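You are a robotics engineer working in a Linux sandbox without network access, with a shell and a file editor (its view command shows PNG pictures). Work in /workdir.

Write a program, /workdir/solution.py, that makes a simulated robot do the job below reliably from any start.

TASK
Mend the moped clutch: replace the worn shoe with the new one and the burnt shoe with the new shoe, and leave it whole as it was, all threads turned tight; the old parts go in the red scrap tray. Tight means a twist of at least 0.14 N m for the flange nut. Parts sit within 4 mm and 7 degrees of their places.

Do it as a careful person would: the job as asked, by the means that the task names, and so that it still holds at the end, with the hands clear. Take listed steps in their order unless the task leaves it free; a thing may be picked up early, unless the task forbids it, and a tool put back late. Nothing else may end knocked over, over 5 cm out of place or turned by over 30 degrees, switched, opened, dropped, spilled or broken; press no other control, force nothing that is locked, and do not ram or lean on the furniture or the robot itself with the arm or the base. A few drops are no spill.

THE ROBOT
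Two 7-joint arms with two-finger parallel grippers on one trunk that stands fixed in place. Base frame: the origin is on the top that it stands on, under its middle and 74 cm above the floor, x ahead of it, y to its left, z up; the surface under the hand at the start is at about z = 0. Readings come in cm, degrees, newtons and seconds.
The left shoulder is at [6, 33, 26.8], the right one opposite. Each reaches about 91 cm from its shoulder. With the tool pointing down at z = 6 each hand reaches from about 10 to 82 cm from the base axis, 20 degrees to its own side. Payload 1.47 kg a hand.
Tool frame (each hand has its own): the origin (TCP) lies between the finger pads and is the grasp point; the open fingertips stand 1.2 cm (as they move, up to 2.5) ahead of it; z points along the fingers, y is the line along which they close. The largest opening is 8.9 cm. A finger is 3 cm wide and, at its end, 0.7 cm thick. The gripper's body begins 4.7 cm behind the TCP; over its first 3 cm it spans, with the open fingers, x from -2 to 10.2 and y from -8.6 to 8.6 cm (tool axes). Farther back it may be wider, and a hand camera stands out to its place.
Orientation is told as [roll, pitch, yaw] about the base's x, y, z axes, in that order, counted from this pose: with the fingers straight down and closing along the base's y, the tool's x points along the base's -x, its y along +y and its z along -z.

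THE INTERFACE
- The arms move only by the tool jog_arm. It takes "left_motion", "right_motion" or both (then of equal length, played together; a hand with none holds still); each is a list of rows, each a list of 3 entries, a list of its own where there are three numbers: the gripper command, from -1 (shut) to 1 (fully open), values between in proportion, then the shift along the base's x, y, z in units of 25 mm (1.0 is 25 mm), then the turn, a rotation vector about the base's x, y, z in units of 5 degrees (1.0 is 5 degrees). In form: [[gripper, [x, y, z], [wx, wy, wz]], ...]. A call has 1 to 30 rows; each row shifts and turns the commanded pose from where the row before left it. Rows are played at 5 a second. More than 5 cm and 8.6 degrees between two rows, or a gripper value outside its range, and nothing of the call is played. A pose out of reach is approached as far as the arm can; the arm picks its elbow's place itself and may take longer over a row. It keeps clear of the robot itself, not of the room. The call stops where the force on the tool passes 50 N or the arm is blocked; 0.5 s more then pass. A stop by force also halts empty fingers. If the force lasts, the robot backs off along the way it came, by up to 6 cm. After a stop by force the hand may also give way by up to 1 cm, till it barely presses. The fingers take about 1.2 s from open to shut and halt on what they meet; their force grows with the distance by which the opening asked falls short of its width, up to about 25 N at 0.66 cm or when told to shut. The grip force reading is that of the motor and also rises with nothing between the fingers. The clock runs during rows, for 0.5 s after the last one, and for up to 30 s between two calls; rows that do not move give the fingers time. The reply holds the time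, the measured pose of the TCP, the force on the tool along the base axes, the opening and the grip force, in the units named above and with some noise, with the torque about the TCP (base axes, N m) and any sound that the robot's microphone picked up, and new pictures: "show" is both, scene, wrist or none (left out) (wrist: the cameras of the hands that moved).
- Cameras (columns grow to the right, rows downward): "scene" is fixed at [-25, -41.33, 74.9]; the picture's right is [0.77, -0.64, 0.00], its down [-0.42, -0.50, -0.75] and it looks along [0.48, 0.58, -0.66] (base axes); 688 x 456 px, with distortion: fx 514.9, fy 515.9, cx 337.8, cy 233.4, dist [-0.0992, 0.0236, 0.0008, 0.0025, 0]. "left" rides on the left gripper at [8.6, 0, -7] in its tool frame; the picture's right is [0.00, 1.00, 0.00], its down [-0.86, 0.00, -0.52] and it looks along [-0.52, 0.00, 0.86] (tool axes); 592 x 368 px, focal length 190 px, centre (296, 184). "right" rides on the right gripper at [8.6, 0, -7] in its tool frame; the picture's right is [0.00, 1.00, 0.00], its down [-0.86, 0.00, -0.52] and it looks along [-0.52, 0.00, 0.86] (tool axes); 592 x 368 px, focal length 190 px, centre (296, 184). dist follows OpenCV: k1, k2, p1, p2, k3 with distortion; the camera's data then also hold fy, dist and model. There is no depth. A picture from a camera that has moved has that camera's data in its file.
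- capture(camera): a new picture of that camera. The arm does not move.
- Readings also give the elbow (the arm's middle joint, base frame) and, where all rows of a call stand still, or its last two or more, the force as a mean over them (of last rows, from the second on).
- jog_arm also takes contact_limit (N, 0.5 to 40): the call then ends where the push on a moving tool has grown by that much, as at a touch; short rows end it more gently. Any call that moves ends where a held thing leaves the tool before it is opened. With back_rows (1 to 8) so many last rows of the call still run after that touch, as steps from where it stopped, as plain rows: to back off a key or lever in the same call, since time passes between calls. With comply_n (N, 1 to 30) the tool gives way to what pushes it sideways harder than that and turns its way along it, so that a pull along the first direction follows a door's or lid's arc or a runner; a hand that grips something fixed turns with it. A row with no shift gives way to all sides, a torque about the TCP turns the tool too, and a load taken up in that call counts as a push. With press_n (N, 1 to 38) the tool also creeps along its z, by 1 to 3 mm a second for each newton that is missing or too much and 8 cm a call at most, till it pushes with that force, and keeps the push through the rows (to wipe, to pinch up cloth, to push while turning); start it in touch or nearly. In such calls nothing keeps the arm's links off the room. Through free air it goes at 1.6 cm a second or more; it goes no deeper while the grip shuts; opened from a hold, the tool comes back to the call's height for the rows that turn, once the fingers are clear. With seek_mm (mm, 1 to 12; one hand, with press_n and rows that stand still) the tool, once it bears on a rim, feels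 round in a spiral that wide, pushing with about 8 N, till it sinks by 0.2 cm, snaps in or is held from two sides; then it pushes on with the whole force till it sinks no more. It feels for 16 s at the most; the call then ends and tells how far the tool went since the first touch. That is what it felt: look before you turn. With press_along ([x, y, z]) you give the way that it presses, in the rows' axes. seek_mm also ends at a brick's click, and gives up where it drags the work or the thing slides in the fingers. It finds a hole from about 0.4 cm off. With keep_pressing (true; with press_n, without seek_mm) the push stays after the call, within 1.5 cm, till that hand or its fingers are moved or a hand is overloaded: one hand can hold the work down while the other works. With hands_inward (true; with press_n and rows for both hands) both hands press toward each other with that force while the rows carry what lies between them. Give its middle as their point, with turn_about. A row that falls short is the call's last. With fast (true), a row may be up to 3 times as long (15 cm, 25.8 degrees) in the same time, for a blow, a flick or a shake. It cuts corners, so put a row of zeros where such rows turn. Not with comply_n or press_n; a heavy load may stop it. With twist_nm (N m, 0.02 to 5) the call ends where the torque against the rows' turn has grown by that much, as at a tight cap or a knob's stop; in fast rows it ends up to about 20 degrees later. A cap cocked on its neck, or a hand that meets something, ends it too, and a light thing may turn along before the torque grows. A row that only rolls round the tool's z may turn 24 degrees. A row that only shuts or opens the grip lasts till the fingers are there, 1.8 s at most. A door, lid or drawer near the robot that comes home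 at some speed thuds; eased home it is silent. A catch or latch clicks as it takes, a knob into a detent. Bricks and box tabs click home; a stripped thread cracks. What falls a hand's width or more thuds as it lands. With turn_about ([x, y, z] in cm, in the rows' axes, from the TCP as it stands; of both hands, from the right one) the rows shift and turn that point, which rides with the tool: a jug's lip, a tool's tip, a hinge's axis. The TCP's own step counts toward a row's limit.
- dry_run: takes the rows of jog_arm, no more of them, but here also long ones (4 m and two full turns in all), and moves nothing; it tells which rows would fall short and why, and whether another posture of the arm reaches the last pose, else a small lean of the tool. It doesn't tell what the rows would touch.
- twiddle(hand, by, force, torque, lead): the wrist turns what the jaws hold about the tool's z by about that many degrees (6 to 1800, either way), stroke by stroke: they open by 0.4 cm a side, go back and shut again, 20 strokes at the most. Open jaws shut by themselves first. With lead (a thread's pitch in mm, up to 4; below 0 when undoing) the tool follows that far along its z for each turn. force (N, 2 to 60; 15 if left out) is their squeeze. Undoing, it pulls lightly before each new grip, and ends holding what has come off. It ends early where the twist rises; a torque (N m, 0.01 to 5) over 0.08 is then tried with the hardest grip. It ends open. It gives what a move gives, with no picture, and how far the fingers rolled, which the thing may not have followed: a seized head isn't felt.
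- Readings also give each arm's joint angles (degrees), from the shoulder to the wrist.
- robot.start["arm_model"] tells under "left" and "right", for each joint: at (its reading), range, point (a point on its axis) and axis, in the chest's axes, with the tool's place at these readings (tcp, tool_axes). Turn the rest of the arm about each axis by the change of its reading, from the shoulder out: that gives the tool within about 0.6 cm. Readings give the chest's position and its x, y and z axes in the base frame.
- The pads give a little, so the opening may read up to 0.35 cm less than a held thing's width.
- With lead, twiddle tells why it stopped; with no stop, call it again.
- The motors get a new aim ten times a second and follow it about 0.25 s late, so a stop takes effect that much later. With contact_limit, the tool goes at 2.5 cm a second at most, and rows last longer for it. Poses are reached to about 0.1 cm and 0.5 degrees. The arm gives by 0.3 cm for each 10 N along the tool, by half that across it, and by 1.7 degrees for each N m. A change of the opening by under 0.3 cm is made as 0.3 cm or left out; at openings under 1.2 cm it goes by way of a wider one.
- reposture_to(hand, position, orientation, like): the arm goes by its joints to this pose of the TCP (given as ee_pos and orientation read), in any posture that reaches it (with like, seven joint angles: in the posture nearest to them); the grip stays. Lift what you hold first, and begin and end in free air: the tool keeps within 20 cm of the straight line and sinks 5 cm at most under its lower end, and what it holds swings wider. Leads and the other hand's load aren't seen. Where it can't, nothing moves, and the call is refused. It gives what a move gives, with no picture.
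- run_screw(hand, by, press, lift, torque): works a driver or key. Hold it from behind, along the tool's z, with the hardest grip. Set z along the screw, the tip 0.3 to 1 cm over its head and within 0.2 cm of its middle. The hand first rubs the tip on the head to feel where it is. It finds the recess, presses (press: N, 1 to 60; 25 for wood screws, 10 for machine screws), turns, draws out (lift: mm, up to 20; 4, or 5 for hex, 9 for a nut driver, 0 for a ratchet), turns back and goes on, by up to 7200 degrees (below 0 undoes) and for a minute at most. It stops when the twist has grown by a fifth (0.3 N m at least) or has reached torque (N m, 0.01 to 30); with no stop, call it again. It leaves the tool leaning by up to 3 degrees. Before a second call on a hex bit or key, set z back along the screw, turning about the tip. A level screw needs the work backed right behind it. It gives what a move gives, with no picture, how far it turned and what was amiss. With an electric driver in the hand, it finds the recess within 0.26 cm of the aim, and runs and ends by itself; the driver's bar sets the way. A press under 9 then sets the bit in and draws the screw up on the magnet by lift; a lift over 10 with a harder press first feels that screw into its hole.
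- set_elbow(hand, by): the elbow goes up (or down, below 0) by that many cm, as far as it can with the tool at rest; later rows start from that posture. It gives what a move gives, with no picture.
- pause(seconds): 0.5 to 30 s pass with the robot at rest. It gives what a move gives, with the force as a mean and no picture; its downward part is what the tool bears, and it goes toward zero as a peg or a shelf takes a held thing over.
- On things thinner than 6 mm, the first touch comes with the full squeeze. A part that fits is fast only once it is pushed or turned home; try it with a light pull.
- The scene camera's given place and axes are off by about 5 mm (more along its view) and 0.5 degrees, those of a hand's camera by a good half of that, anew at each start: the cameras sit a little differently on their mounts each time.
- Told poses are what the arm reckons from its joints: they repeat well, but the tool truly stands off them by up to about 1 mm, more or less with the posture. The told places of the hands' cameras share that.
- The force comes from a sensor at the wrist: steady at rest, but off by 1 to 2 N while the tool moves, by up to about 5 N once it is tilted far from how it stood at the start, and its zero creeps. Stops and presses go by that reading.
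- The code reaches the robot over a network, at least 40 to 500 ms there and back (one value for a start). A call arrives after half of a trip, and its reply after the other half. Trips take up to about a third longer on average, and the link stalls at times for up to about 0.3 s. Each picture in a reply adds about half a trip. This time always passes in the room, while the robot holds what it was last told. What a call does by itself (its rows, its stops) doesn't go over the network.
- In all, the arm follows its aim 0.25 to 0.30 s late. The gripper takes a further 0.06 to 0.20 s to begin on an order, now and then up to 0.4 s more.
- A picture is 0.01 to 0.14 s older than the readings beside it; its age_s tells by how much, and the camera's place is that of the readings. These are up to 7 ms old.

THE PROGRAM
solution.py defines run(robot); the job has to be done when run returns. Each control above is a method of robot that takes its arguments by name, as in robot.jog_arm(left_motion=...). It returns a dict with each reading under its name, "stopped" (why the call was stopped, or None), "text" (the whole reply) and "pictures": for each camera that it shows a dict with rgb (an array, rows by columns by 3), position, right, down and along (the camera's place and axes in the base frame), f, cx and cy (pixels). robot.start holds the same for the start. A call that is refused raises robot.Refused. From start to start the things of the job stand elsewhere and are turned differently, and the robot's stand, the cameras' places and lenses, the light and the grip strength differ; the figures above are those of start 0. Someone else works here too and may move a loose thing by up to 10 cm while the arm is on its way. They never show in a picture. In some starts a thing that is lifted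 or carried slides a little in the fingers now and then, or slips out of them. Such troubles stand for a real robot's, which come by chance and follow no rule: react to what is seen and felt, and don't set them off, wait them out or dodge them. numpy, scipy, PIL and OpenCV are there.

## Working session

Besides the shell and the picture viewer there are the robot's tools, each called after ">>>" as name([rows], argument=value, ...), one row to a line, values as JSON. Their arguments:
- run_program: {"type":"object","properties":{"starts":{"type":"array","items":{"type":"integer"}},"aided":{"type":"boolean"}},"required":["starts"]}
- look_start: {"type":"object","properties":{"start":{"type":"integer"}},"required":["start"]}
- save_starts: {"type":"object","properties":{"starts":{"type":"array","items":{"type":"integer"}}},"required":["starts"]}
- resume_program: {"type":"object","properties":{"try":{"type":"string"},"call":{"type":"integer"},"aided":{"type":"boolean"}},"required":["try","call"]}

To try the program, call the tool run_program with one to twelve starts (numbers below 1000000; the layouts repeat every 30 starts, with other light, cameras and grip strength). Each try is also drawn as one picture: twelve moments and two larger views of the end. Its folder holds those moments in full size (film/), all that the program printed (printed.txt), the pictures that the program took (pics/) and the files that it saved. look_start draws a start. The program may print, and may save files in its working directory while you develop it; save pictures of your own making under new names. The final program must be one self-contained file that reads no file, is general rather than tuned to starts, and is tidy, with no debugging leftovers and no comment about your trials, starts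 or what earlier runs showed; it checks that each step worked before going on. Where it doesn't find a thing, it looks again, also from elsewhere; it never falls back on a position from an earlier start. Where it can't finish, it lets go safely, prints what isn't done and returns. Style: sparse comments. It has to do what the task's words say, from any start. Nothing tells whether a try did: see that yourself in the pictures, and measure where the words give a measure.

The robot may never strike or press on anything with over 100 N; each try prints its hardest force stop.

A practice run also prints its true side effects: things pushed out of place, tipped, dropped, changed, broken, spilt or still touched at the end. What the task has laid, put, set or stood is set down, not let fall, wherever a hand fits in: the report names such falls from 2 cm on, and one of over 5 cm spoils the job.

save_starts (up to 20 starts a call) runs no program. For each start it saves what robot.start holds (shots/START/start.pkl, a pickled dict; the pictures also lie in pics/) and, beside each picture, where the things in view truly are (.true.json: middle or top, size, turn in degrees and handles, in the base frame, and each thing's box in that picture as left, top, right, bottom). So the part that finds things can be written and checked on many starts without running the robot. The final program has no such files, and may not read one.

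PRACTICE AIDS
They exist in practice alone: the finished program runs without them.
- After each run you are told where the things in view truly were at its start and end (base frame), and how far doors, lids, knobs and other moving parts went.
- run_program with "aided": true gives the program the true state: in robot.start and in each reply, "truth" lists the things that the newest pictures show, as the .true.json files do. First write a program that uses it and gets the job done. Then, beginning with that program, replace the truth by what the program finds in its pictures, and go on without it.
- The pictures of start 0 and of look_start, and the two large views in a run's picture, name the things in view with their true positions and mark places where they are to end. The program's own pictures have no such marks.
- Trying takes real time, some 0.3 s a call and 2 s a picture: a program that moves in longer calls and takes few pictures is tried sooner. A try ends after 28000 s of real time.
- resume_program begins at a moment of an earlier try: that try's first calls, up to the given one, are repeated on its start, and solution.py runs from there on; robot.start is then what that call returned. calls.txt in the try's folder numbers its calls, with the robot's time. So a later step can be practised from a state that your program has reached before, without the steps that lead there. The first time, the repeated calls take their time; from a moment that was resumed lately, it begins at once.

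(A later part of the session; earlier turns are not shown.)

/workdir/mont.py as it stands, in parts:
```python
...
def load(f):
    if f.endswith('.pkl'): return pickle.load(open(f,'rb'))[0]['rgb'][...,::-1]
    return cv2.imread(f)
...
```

```bash
cd /workdir && ls && cat devlib.py && cat e11.py && cat mk.sh && cat mont.py && cat truth.py
```

```text
devlib.py
e1.py
e10.py
e11.py
e2.py
e3.py
e4.py
e5.py
e6.py
e7.py
e8.py
e9.py
mk.sh
mont.py
pics
runs
shots
solution.py
start0
truth.py
v
import numpy as np, cv2, pickle, time
from scipy.spatial.transform import Rotation as Rot

R0 = np.diag([-1.0, 1.0, -1.0])
def rot(yaw=0, pitch=0, roll=0):
    return Rot.from_euler('xyz', [roll, pitch, yaw], degrees=True).as_matrix() @ R0
def rv(v): return Rot.from_rotvec(np.radians(v)).as_matrix()

class Dev:
    def __init__(s, robot):
        s.r = robot; s.last = robot.start; s.g = {'left': 1.0, 'right': 1.0}; s.n = 0
        for h in s.g: s.g[h] = s.gcmd(s.last[h+'_width'])
    @staticmethod
    def gcmd(w): return float(np.clip(w / 8.9 * 2 - 1, -1, 1))
    def pos(s, h): return np.array(s.last[h + '_ee_pos'], float)
    def R(s, h):
        r, p, y = s.last[h + '_orientation']; return rot(y, p, r)
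    def rep(s, h, tag=''):
        d = s.last
        print(tag, 't', d['t'], 'p', d[h+'_ee_pos'], 'o', d[h+'_orientation'], 'F', d[h+'_wrist_force'], 'M', d[h+'_moment'], 'w', d[h+'_width'], 'gf', d[h+'_gripper_force'], 'stop', d['stopped'])
    def jog(s, h, rows, **kw):
        s.last = s.r.jog_arm(**{h + '_motion': rows}, **kw); return s.last
    def move(s, h, p=None, R=None, w=None, step=4.0, astep=8.0, hold=0, tag='', **kw):
        p0, Ra = s.pos(h), s.R(h)
        p = p0 if p is None else np.array(p, float); R = Ra if R is None else R
        if w is not None: s.g[h] = s.gcmd(w)
        d = p - p0; a = np.degrees(Rot.from_matrix(R @ Ra.T).as_rotvec())
        n = int(max(1, np.ceil(np.linalg.norm(d) / step), np.ceil(np.linalg.norm(a) / astep)))
        rows = [[s.g[h], list(d / n / 2.5), list(a / n / 5)]] * n + [[s.g[h], [0,0,0], [0,0,0]]] * hold
        for i in range(0, len(rows), 30):
            s.jog(h, rows[i:i+30], **kw)
            if s.last['stopped']: break
        s.rep(h, 'move ' + tag)
        return s.last
    def rel(s, h, d, **kw): return s.move(h, s.pos(h) + np.array(d, float), **kw)
    def grip(s, h, w, n=2):
        s.g[h] = s.gcmd(w); s.jog(h, [[s.g[h], [0,0,0], [0,0,0]]] * n); s.rep(h, 'grip %.2f' % w)
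    def cap(s, cam, name=None):
        d = s.r.capture(camera=cam); pic = d['pictures'][cam]
        name = name or 'c%02d' % s.n; s.n += 1
        pickle.dump((pic, {k: v for k, v in d.items() if k != 'pictures'}), open(name + '.pkl', 'wb'))
        return pic
    def truth(s, names=('shoe', 'bell', 'nut', 'spring')):
        for t in s.last.get('truth', []):
            if any(n in t['name'] for n in names) and 'long' not in t['name']: print('   T', {k: v for k, v in t.items() if k != 'box'})

class Kin:
    def __init__(s, start, h):
        m = start['arm_model'][h]; o = np.array(start['chest position'])
        s.at = np.array(m['at']); s.pt = np.array(m['point']) + o; s.ax = np.array(m['axis'])
        s.ax /= np.linalg.norm(s.ax, axis=1)[:, None]
        s.tcp = np.array(m['tcp']) + o; s.R = np.array(m['tool_axes']).T; s.range = np.array(m['range'])
        s.sg = s.ax[0, 2]
    def fk(s, q):
        R, t = np.eye(3), np.zeros(3); pts = []; axs = []
        for i in range(7):
            pts.append(R @ s.pt[i] + t); axs.append(R @ s.ax[i])
            Q = rv(s.ax[i] * (q[i] - s.at[i])); t = t + R @ (s.pt[i] - Q @ s.pt[i]); R = R @ Q
        return R @ s.tcp + t, R @ s.R, np.array(pts), np.array(axs)
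    def ik(s, p, R, j7=None):
        az = np.degrees(np.arctan2(p[1] - s.pt[0, 1], p[0] - s.pt[0, 0]))
        q = np.array([s.sg * az, -15, 0, 130, 0, 60, 0.0])
        _, R1, _, ax = s.fk(q)
        a = np.degrees(np.arctan2(np.cross(R1[:, 0], R[:, 0]) @ ax[6], R1[:, 0] @ R[:, 0])); q[6] = a
        free = [0, 1, 3, 4, 5, 6]
        for _ in range(60):
            p1, R1, pts, ax = s.fk(q)
            e = np.r_[p - p1, 20 * Rot.from_matrix(R @ R1.T).as_rotvec()]
            if np.linalg.norm(e) < 1e-3: break
            J = np.c_[np.cross(ax, p1 - pts), 20 * ax].T[:, free]
            q[free] += np.clip(np.degrees(np.linalg.solve(J.T @ J + 0.1 * np.eye(6), J.T @ e)), -15, 15)
        return q, np.linalg.norm(e)
def euler(R): return [float(v) for v in Rot.from_matrix(R @ R0).as_euler('xyz', degrees=True)]

def post(D, h, p, R):
    if not hasattr(D, 'K'): D.K = {k: Kin(D.r.start, k) for k in ['left', 'right']}
    q, e = D.K[h].ik(np.array(p, float), R)
    try:
        D.last = D.r.reposture_to(hand=h, position=list(map(float, p)), orientation=euler(R), like=[float(v) for v in q])
    except D.r.Refused as ex: print('REFUSED', ex)
    D.rep(h, 'post')
def rz(a): return rv([0, 0, a])

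def run(robot):
    D = Dev(robot); h = 'left'
    post(D, 'right', [38, -38, 36], rot(180))
    post(D, h, [30, 15, 25], rot(150))
    D.last = robot.capture(camera='scene')
    T = D.last['truth'] + robot.start['truth']
    C = np.array([t for t in T if t['name'] == 'clutch bell'][0]['centre'][:2])
    S = [t for t in T if t['name'] == 'new shoe']
    S.sort(key=lambda t: -np.hypot(t['centre'][0] - 6, t['centre'][1] - 33))
    t = S[0]; a = t['yaw']
    O = np.array([*t['centre'][:2], 0]) - rz(a) @ [0.2, 1.9, 0]
    g = O + rz(a + 75) @ [3.55, 0, 0]
    yaw = a + 75 + 90
    if -130 < (yaw + 180) % 360 - 180 < 10 or abs((yaw % 360) - 180) < 40: yaw += 180
    post(D, h, [g[0], g[1], 14], rot(yaw)); D.cap(h, 'n0')
    D.move(h, [g[0], g[1], 6], rot(yaw)); D.cap(h, 'n1')
    D.move(h, [g[0], g[1], 6], rot(yaw), w=4.6, hold=3)
    D.move(h, [g[0], g[1], 2.75], rot(yaw), step=0.4, contact_limit=5); D.cap(h, 'n2')
    D.grip(h, 0, 3)
    def state(tag):
        d = robot.capture(camera=h); D.last = d
        c = [t for t in d['truth'] if t['name'] == 'new shoe']
        if not c: print('S', tag, 'not seen'); return
        t = min(c, key=lambda t: np.linalg.norm(np.array(t['centre']) - D.pos(h)))
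        print('S', tag, d['t'], (D.R(h).T @ (np.array(t['centre']) - D.pos(h))).round(2), round((t['yaw'] - d['left_orientation'][2]) % 360, 1), t['tilt'], d['left_width'], t['centre'])
    state('grip')
    for k in range(4):
        D.move(h, [g[0], g[1], 14]); state('up')
        if k == 0: D.cap(h, 'n3')
        D.move(h, [g[0] + (4 if g[0] < 25 else -4), g[1] - 15, 15]); state('side')
        D.move(h, [g[0], g[1], 14]); state('back')
        if D.last['left_width'] < 1: break
        D.move(h, [g[0], g[1], 3.8]); state('down')
        D.move(h, [g[0], g[1], 2], step=0.2, contact_limit=3)
        D.grip(h, 4.6); D.move(h, [g[0], g[1], 2.75]); D.grip(h, 0); state('regrip')
    D.grip(h, 4.6); D.rel(h, [0, 0, 8])
#!/bin/bash
cat /workdir/devlib.py "$@" > /workdir/solution.py
import sys,pickle,cv2,numpy as np
def load(f):
    if f.endswith('.pkl'): return pickle.load(open(f,'rb'))[0]['rgb'][...,::-1]
    return cv2.imread(f)
def mont(files,out,sc=1.0,cols=2,flip=False,crop=None):
    ims=[load(f) for f in files]
    if crop: ims=[i[crop[1]:crop[3],crop[0]:crop[2]] for i in ims]
    if flip: ims=[i[::-1,::-1] for i in ims]
    ims=[cv2.resize(np.ascontiguousarray(i),None,fx=sc,fy=sc,interpolation=cv2.INTER_CUBIC) for i in ims]
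    H=max(i.shape[0] for i in ims);W=max(i.shape[1] for i in ims)
    rows=(len(ims)+cols-1)//cols
    m=np.zeros((rows*H,cols*W,3),np.uint8)
    for k,i in enumerate(ims):
        m[k//cols*H:k//cols*H+i.shape[0],k%cols*W:k%cols*W+i.shape[1]]=i
        cv2.putText(m,files[k].split('/')[-1].rsplit('.',1)[0],(k%cols*W+4,k//cols*H+14),0,0.5,(0,255,255),1)
    cv2.imwrite(out,m)
if __name__=='__main__':
    import argparse
    a=argparse.ArgumentParser();a.add_argument('f',nargs='+');a.add_argument('-o',default='/workdir/v/m.png');a.add_argument('-s',type=float,default=1);a.add_argument('-c',type=int,default=2);a.add_argument('--flip',action='store_true');a.add_argument('--crop',type=int,nargs=4)
    a=a.parse_args();mont(a.f,a.o,a.s,a.c,a.flip,a.crop)
import json,pickle
def things(s):
    th={}
    for c in ['scene','left','right']:
        for t in json.load(open(f'/workdir/shots/{s}/pics/000_{c}.true.json'))['things']:
            th[(t['name'],tuple(t.get('centre',t.get('top'))))]=t
    return list(th.values())
def start(s): return pickle.load(open(f'/workdir/shots/{s}/start.pkl','rb'))
```

```bash
cd /workdir && python mont.py runs/007_start1/in0.pkl runs/011_start1/bare0.pkl runs/012_start7/o0.pkl runs/014_start1/n1.pkl -s 1.3 -c 2; ls runs; ls runs/011_start1 runs/010_start1 runs/014_start1
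```

```text
002_start1
004_start1
005_start1
006_start1
007_start1
008_start1
009_start1
010_start1
011_start1
012_start7
013_start7
014_start1
014_start12
014_start15
014_start16
014_start2
014_start20
014_start21
014_start3
014_start4
014_start6
014_start8
014_start9
runs/010_start1:
a0.pkl
a1.pkl
a2.pkl
a3.pkl
a4.pkl
a5.pkl
b0.pkl
b1.pkl
b2.pkl
b3.pkl
b4.pkl
b5.pkl
bare.pkl
calls.txt
film
film.png
pics
printed.txt
solution.py

runs/011_start1:
a0.pkl
a1.pkl
a2.pkl
a3.pkl
a4.pkl
a5.pkl
b0.pkl
b1.pkl
b2.pkl
b3.pkl
b4.pkl
b5.pkl
bare0.pkl
bare1.pkl
bare2.pkl
bare3.pkl
bare4.pkl
bare5.pkl
calls.txt
film
film.png
pics
printed.txt
solution.py

runs/014_start1:
calls.txt
film
film.png
n0.pkl
n1.pkl
n2.pkl
pics
printed.txt
solution.py
```

View /workdir/v/m.png

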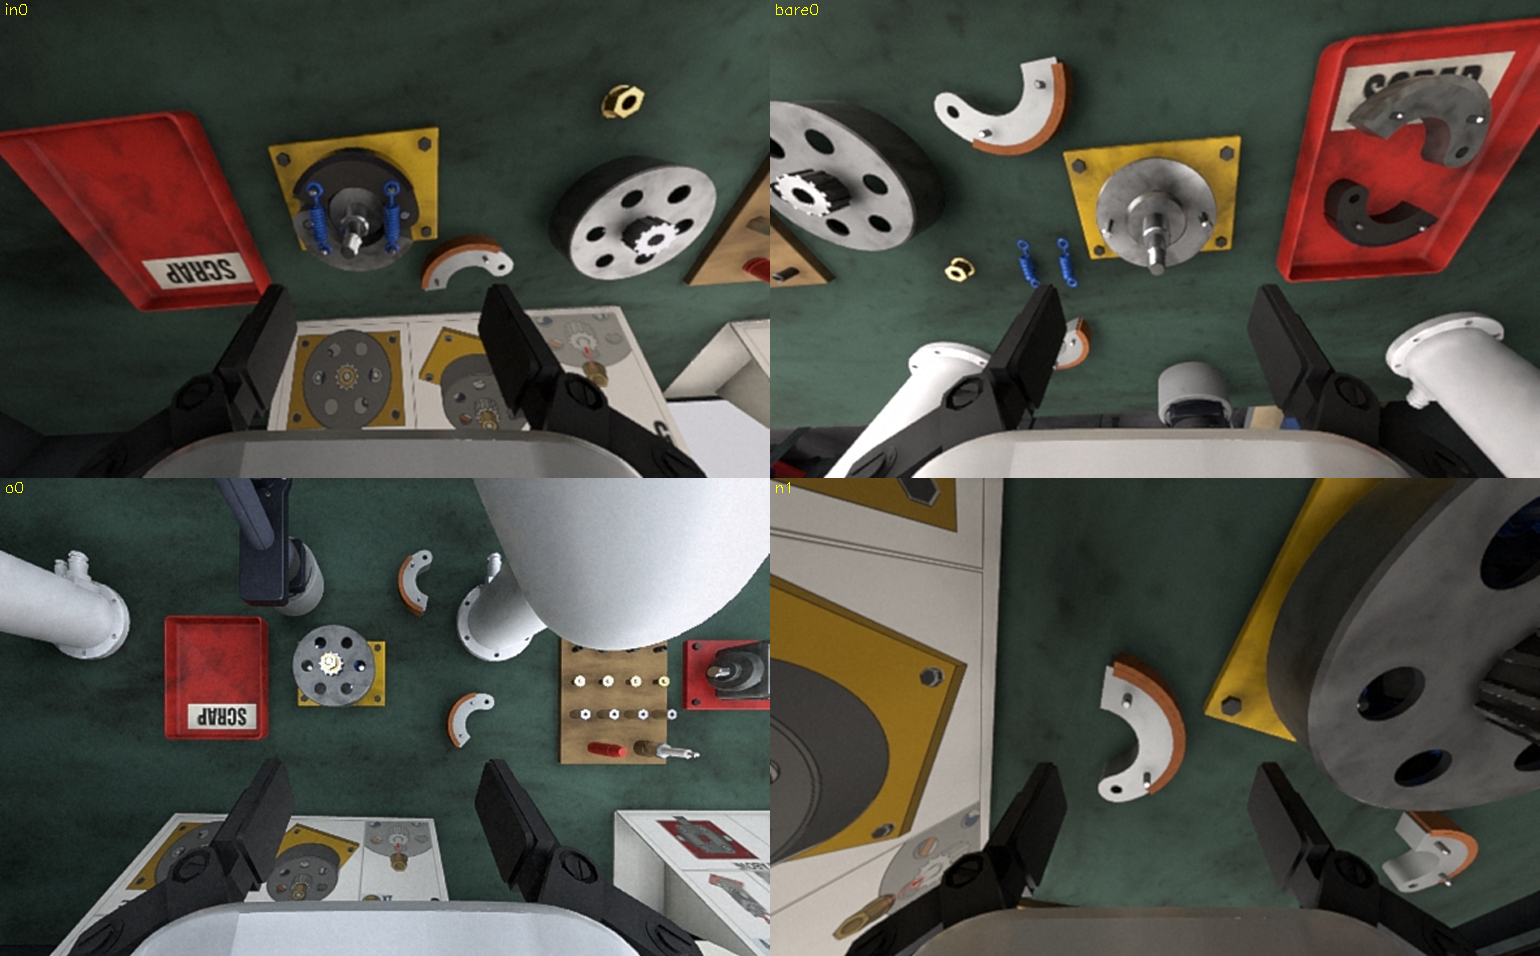

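View /workdir/start0/pics/000_scene.png

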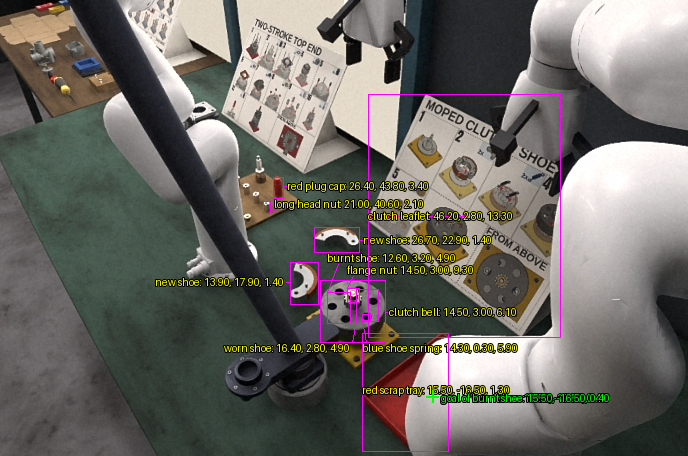

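```bash
cd /workdir && tail -5 runs/011_start1/calls.txt | cut -c1-300; tail -30 runs/011_start1/printed.txt | cut -c1-300; cat e8.py e7.py | head -120
```

```text
163 428.3 s capture
164 429.6 s jog_arm
165 429.9 s capture
166 433.3 s jog_arm
167 433.6 s capture
move  t 395.3 p [32.05, 2.71, 7.59] o [0.0, -0.1, 175.9] F [0.1, -0.5, -0.2] M [0.07, 0.01, 0.0] w 6.61 gf 0.0 stop None
grip 0.00 t 397.4 p [32.06, 2.71, 7.6] o [0.0, -0.1, 175.7] F [0.0, -0.9, -0.3] M [0.1, 0.01, -0.01] w 5.91 gf 27.1 stop None
   T {'name': 'worn shoe', 'centre': [31.5, 2.8, 4.9], 'size': [9.4, 6.2, 2.8], 'yaw': -90.0, 'tilt': 0, 'foot_top_z': [3.5, 6.3]}
   T {'name': 'burnt shoe', 'centre': [27.4, -16.6, 1.8], 'size': [9.4, 6.2, 2.8], 'yaw': 88.0, 'tilt': 0, 'foot_top_z': [0.4, 3.2]}
move  t 399.9 p [32.03, 2.76, 8.13] o [0.0, -0.1, 175.7] F [0.5, -0.5, -1.8] M [0.07, 0.04, 0.0] w 5.91 gf 27.2 stop None
move  t 401.9 p [32.04, 2.77, 8.78] o [0.0, -0.1, 175.7] F [0.4, -1.1, -2.2] M [0.11, 0.04, 0.0] w 5.91 gf 26.3 stop None
move  t 403.9 p [32.03, 2.78, 9.38] o [0.0, -0.1, 175.7] F [0.4, -0.9, -1.7] M [0.1, 0.05, 0.0] w 5.91 gf 26.5 stop None
move  t 406.0 p [32.06, 2.74, 10.0] o [0.0, -0.1, 175.7] F [0.4, -0.7, -1.6] M [0.11, 0.06, -0.01] w 5.91 gf 27.0 stop None
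   T {'name': 'worn shoe', 'centre': [31.6, 2.8, 6.9], 'size': [9.4, 6.2, 2.8], 'yaw': -92.0, 'tilt': 1, 'foot_top_z': [5.4, 8.4]}
   T {'name': 'burnt shoe', 'centre': [27.4, -16.6, 1.8], 'size': [9.4, 6.2, 2.8], 'yaw': 88.0, 'tilt': 0, 'foot_top_z': [0.4, 3.2]}
move  t 407.7 p [32.0, 2.83, 15.02] o [0.0, -0.1, 175.7] F [0.3, -0.5, -1.7] M [0.08, 0.03, 0.0] w 5.91 gf 26.8 stop None
   T {'name': 'worn shoe', 'centre': [31.5, 2.9, 11.9], 'size': [9.4, 6.2, 2.8], 'yaw': -92.0, 'tilt': 1, 'foot_top_z': [10.4, 13.4]}
   T {'name': 'burnt shoe', 'centre': [27.4, -16.6, 1.8], 'size': [9.4, 6.2, 2.8], 'yaw': 88.0, 'tilt': 0, 'foot_top_z': [0.4, 3.2]}
move  t 410.1 p [35.03, -16.61, 14.95] o [0.0, -0.1, 175.7] F [0.2, -0.8, -1.5] M [0.13, 0.04, 0.0] w 5.91 gf 26.4 stop None
   T {'name': 'worn shoe', 'centre': [34.6, -16.6, 11.9], 'size': [9.4, 6.2, 2.8], 'yaw': -92.0, 'tilt': 1, 'foot_top_z': [10.4, 13.3]}
   T {'name': 'burnt shoe', 'centre': [27.4, -16.6, 1.8], 'size': [9.4, 6.2, 2.8], 'yaw': 88.0, 'tilt': 0, 'foot_top_z': [0.4, 3.2]}
move  t 411.6 p [35.01, -16.44, 5.47] o [0.0, -0.1, 175.7] F [0.4, -0.7, -1.7] M [0.11, 0.05, -0.01] w 5.91 gf 26.9 stop None
   T {'name': 'worn shoe', 'centre': [34.5, -16.4, 2.4], 'size': [9.4, 6.2, 2.8], 'yaw': -92.0, 'tilt': 1, 'foot_top_z': [0.9, 3.9]}
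   T {'name': 'burnt shoe', 'centre': [27.4, -16.6, 1.8], 'size': [9.4, 6.2, 2.8], 'yaw': 88.0, 'tilt': 0, 'foot_top_z': [0.4, 3.2]}
move  t 414.6 p [35.03, -16.46, 4.92] o [0.0, -0.1, 175.8] F [0.0, -0.6, -0.1] M [0.14, -0.02, 0.0] w 5.91 gf 26.9 stop stopped in row 9 (left hand): the force on the tool changed by as much as was asked; the commanded pose now lies on the row's line, as far along as the tool got
grip 7.00 t 416.4 p [35.02, -16.46, 4.92] o [-0.1, -0.1, 175.7] F [0.1, -0.6, -0.3] M [0.09, 0.01, 0.0] w 7.0 gf 0.2 stop None
   T {'name': 'worn shoe', 'centre': [34.6, -16.4, 1.8], 'size': [9.4, 6.2, 2.8], 'yaw': -92.0, 'tilt': 0, 'foot_top_z': [0.4, 3.2]}
   T {'name': 'burnt shoe', 'centre': [27.4, -16.6, 1.8], 'size': [9.4, 6.2, 2.8], 'yaw': 88.0, 'tilt': 0, 'foot_top_z': [0.4, 3.2]}
move  t 419.0 p [34.97, -16.43, 14.82] o [-0.1, -0.1, 175.7] F [0.2, -0.7, -0.4] M [0.11, 0.02, 0.0] w 7.0 gf 0.0 stop None
move  t 421.1 p [29.56, 3.05, 13.98] o [0.2, 0.3, 175.2] F [0.2, -0.6, -0.3] M [0.09, 0.02, 0.0] w 8.88 gf 0.0 stop None
move  t 422.9 p [29.39, 2.93, 8.0] o [-0.2, 0.0, 174.6] F [0.2, -0.8, 0.1] M [0.11, 0.03, 0.0] w 8.88 gf 0.1 stop None
move  t 425.5 p [29.61, 3.04, 7.99] o [-0.1, -0.1, -134.9] F [0.2, -0.6, 0.0] M [0.09, 0.02, 0.01] w 8.88 gf 0.0 stop None
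move  t 428.0 p [29.48, 2.92, 7.98] o [-0.1, -0.1, -89.9] F [0.4, -0.6, -0.2] M [0.08, 0.06, 0.0] w 8.88 gf 0.0 stop None
move  t 429.6 p [29.48, 3.0, 14.05] o [0.0, -0.2, -90.1] F [0.2, -0.7, 0.1] M [0.09, 0.01, -0.01] w 8.88 gf 0.1 stop None
move  t 433.3 p [29.52, 3.03, 14.04] o [0.2, 0.3, 179.8] F [0.4, -0.8, 0.0] M [0.11, 0.04, -0.01] w 8.88 gf 0.0 stop None

def run(robot):
    D = Dev(robot)
    h = 'left'
    for name, c, yaw, put in [('a', (27.01, 3.22), 175.8, (27, -16.5)), ('b', (31.99, 2.78), 175.8, (35, -16.5))]:
        p = np.array(c)
        D.move(h, [*p, 14], rot(yaw), w=6.6, hold=3)
        D.move(h, [*p, 8.5], rot(yaw), hold=2)
        D.move(h, [*p, 7], rot(yaw), step=0.1, contact_limit=2); D.cap(h, name + '0')
        D.rel(h, [0, 0, 0.2])
        D.grip(h, 0, 3); D.cap(h, name + '1'); D.truth(['worn', 'burnt'])
        for k in range(4):
            D.rel(h, [0, 0, 0.6], step=0.1)
        D.cap(h, name + '2'); D.truth(['worn', 'burnt'])
        D.rel(h, [0, 0, 5]); D.cap(h, name + '3'); D.truth(['worn', 'burnt'])
        D.move(h, [*put, 15]); D.truth(['worn', 'burnt'])
        D.move(h, [*put, 5.5]); D.cap(h, name + '4');  D.truth(['worn', 'burnt'])
        D.move(h, [*put, 3], step=0.1, contact_limit=2)
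        D.grip(h, 7, 3); D.cap(h, name + '5'); D.truth(['worn', 'burnt'])
        D.rel(h, [0, 0, 10])
    D.move(h, [29.5, 3, 14], rot(175), w=8.9); D.cap(h, 'bare0')
    D.move(h, [29.5, 3, 8], rot(175), w=8.9); D.cap(h, 'bare1')
    D.move(h, [29.5, 3, 8], rot(225), w=8.9); D.cap(h, 'bare2')
    D.move(h, [29.5, 3, 8], rot(270), w=8.9); D.cap(h, 'bare3')
    D.move(h, [29.5, 3, 14], rot(270), w=8.9); D.cap(h, 'bare4')
    D.move(h, [29.5, 3, 14], rot(180), w=8.9); D.cap(h, 'bare5')

def run(robot):
    D = Dev(robot)
    h = 'left'
    D.move(h, [29.5, 3, 15], rot(270))
    for name, c, yaw, put in [('a', (29.7, 5.7), 175, (22, 17)), ('b', (29.3, 0.3), 175, (22, 13))]:
        a = np.array([np.cos(np.radians(yaw)), np.sin(np.radians(yaw))])
        p = np.array(c) + 1.6 * a
        D.move(h, [*p, 14], rot(yaw), w=1.7, hold=3)
        D.move(h, [*p, 12], rot(yaw), hold=2)
        D.move(h, [*p, 8.2], rot(yaw), step=0.3, contact_limit=3, hold=2); D.cap(h, name + '0')
        D.grip(h, 0, 3); D.cap(h, name + '1'); D.truth(['spring'])
        for k in range(4):
            D.rel(h, [0, 0, 0.3], step=0.1)
        D.cap(h, name + '2'); D.truth(['spring', 'worn', 'burnt'])
        D.rel(h, [0, 0, 5]); D.cap(h, name + '3'); D.truth(['spring'])
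        D.move(h, [*put, 14])
        D.move(h, [*put, 3.5])
        D.move(h, [*put, 1.5], step=0.1, contact_limit=2);  D.cap(h, name + '4')
        D.grip(h, 2.5, 3); D.cap(h, name + '5'); D.truth(['spring'])
        D.rel(h, [0, 0, 12])
    D.move(h, [29.5, 3, 14], rot(175), w=8.9); D.cap(h, 'bare')
```

```bash
cd /workdir && cat > ortho.py <<'E'
import sys,pickle,cv2,numpy as np
def cam(p):
    R=np.array([p['right'],p['down'],p['along']],float); return R,np.array(p['position'],float),p['f'],p['cx'],p['cy']
def proj(p,P):
    R,c,f,cx,cy=cam(p); q=(P-c)@R.T; return np.stack([f*q[...,0]/q[...,2]+cx,f*q[...,1]/q[...,2]+cy],-1)
def ortho(p,c,z,half=7,res=0.02):
    n=int(2*half/res); g=(np.arange(n)+.5)*res-half
    X,Y=np.meshgrid(c[0]+g,c[1]-g); uv=proj(p,np.stack([X,Y,np.full_like(X,z)],-1)).astype(np.float32)-0.5
    return cv2.remap(p['rgb'][...,::-1].copy(),uv[...,0],uv[...,1],cv2.INTER_CUBIC)
E
python - <<'E'
import pickle,numpy as np
p,d=pickle.load(open('/workdir/runs/011_start1/bare1.pkl','rb'))
print({k:v for k,v in p.items() if k!='rgb'})
E
python mont.py runs/011_start1/bare{1,2,3}.pkl runs/011_start1/a0.pkl -s 2.4 -c 2 --crop 140 20 460 280
```

```text
{'position': array([37.92,  2.19, 14.99]), 'right': array([-0.0945, -0.9955, -0.0027]), 'down': array([-0.8512,  0.0794,  0.5188]), 'along': array([-0.5162,  0.0513, -0.8549]), 'f': 189.6, 'cx': 296.0, 'cy': 184.0, 'age_s': 0.034}
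```

View /workdir/v/m.png

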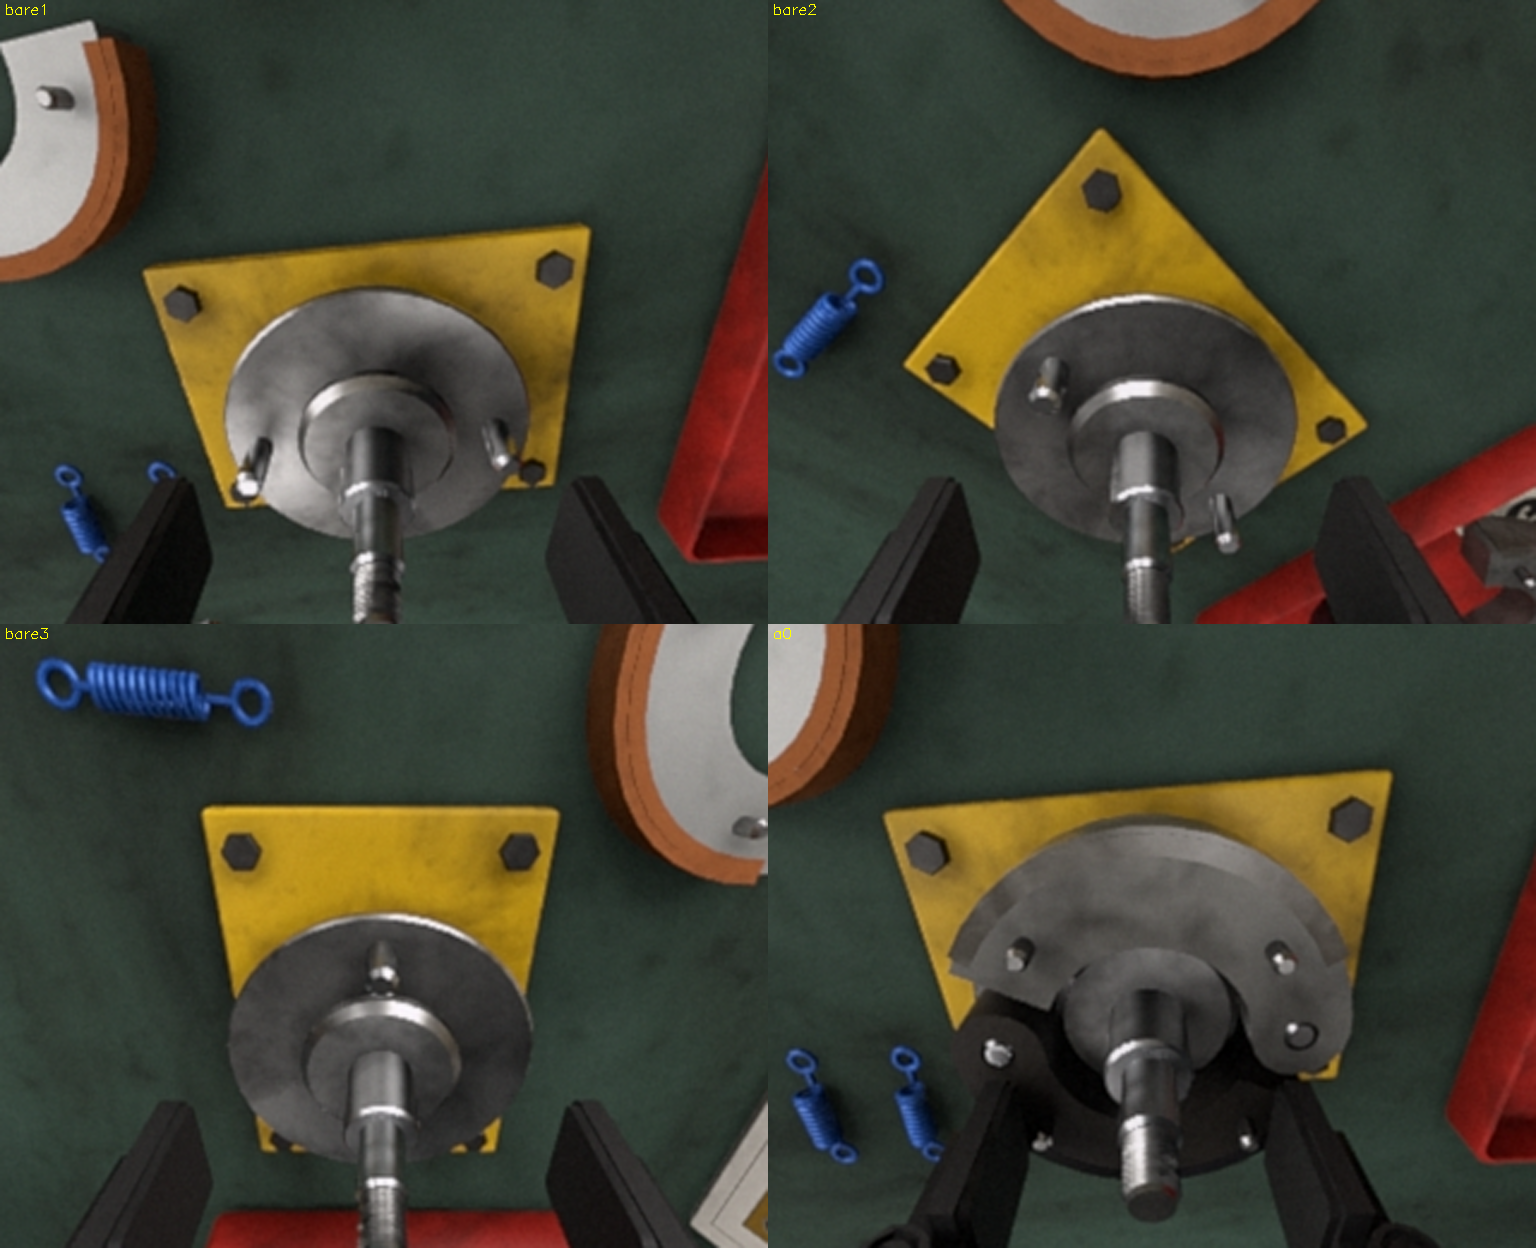

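```bash
cd /workdir && cat > o1.py <<'E'
from ortho import *
L=lambda f:pickle.load(open(f,'rb'))[0]
ims=[]
for f,c,z in [('runs/011_start1/bare3.pkl',(29.5,3),0.8),('runs/011_start1/a0.pkl',(29.5,3),5.4),('runs/011_start1/bare0.pkl',(38.5,12.4),1.9),('runs/011_start1/bare3.pkl',(23.5,13),0.1)]:
    im=ortho(L(f),c,z,half=7.5,res=0.02)
    for k in range(25,750,50):
        im[k,::5]=(255,255,0); im[::5,k]=(255,255,0)
    ims.append(im)
cv2.imwrite('v/m.png',np.vstack([np.hstack(ims[:2]),np.hstack(ims[2:])]))
E
python o1.py
```

```text
(no output)
```

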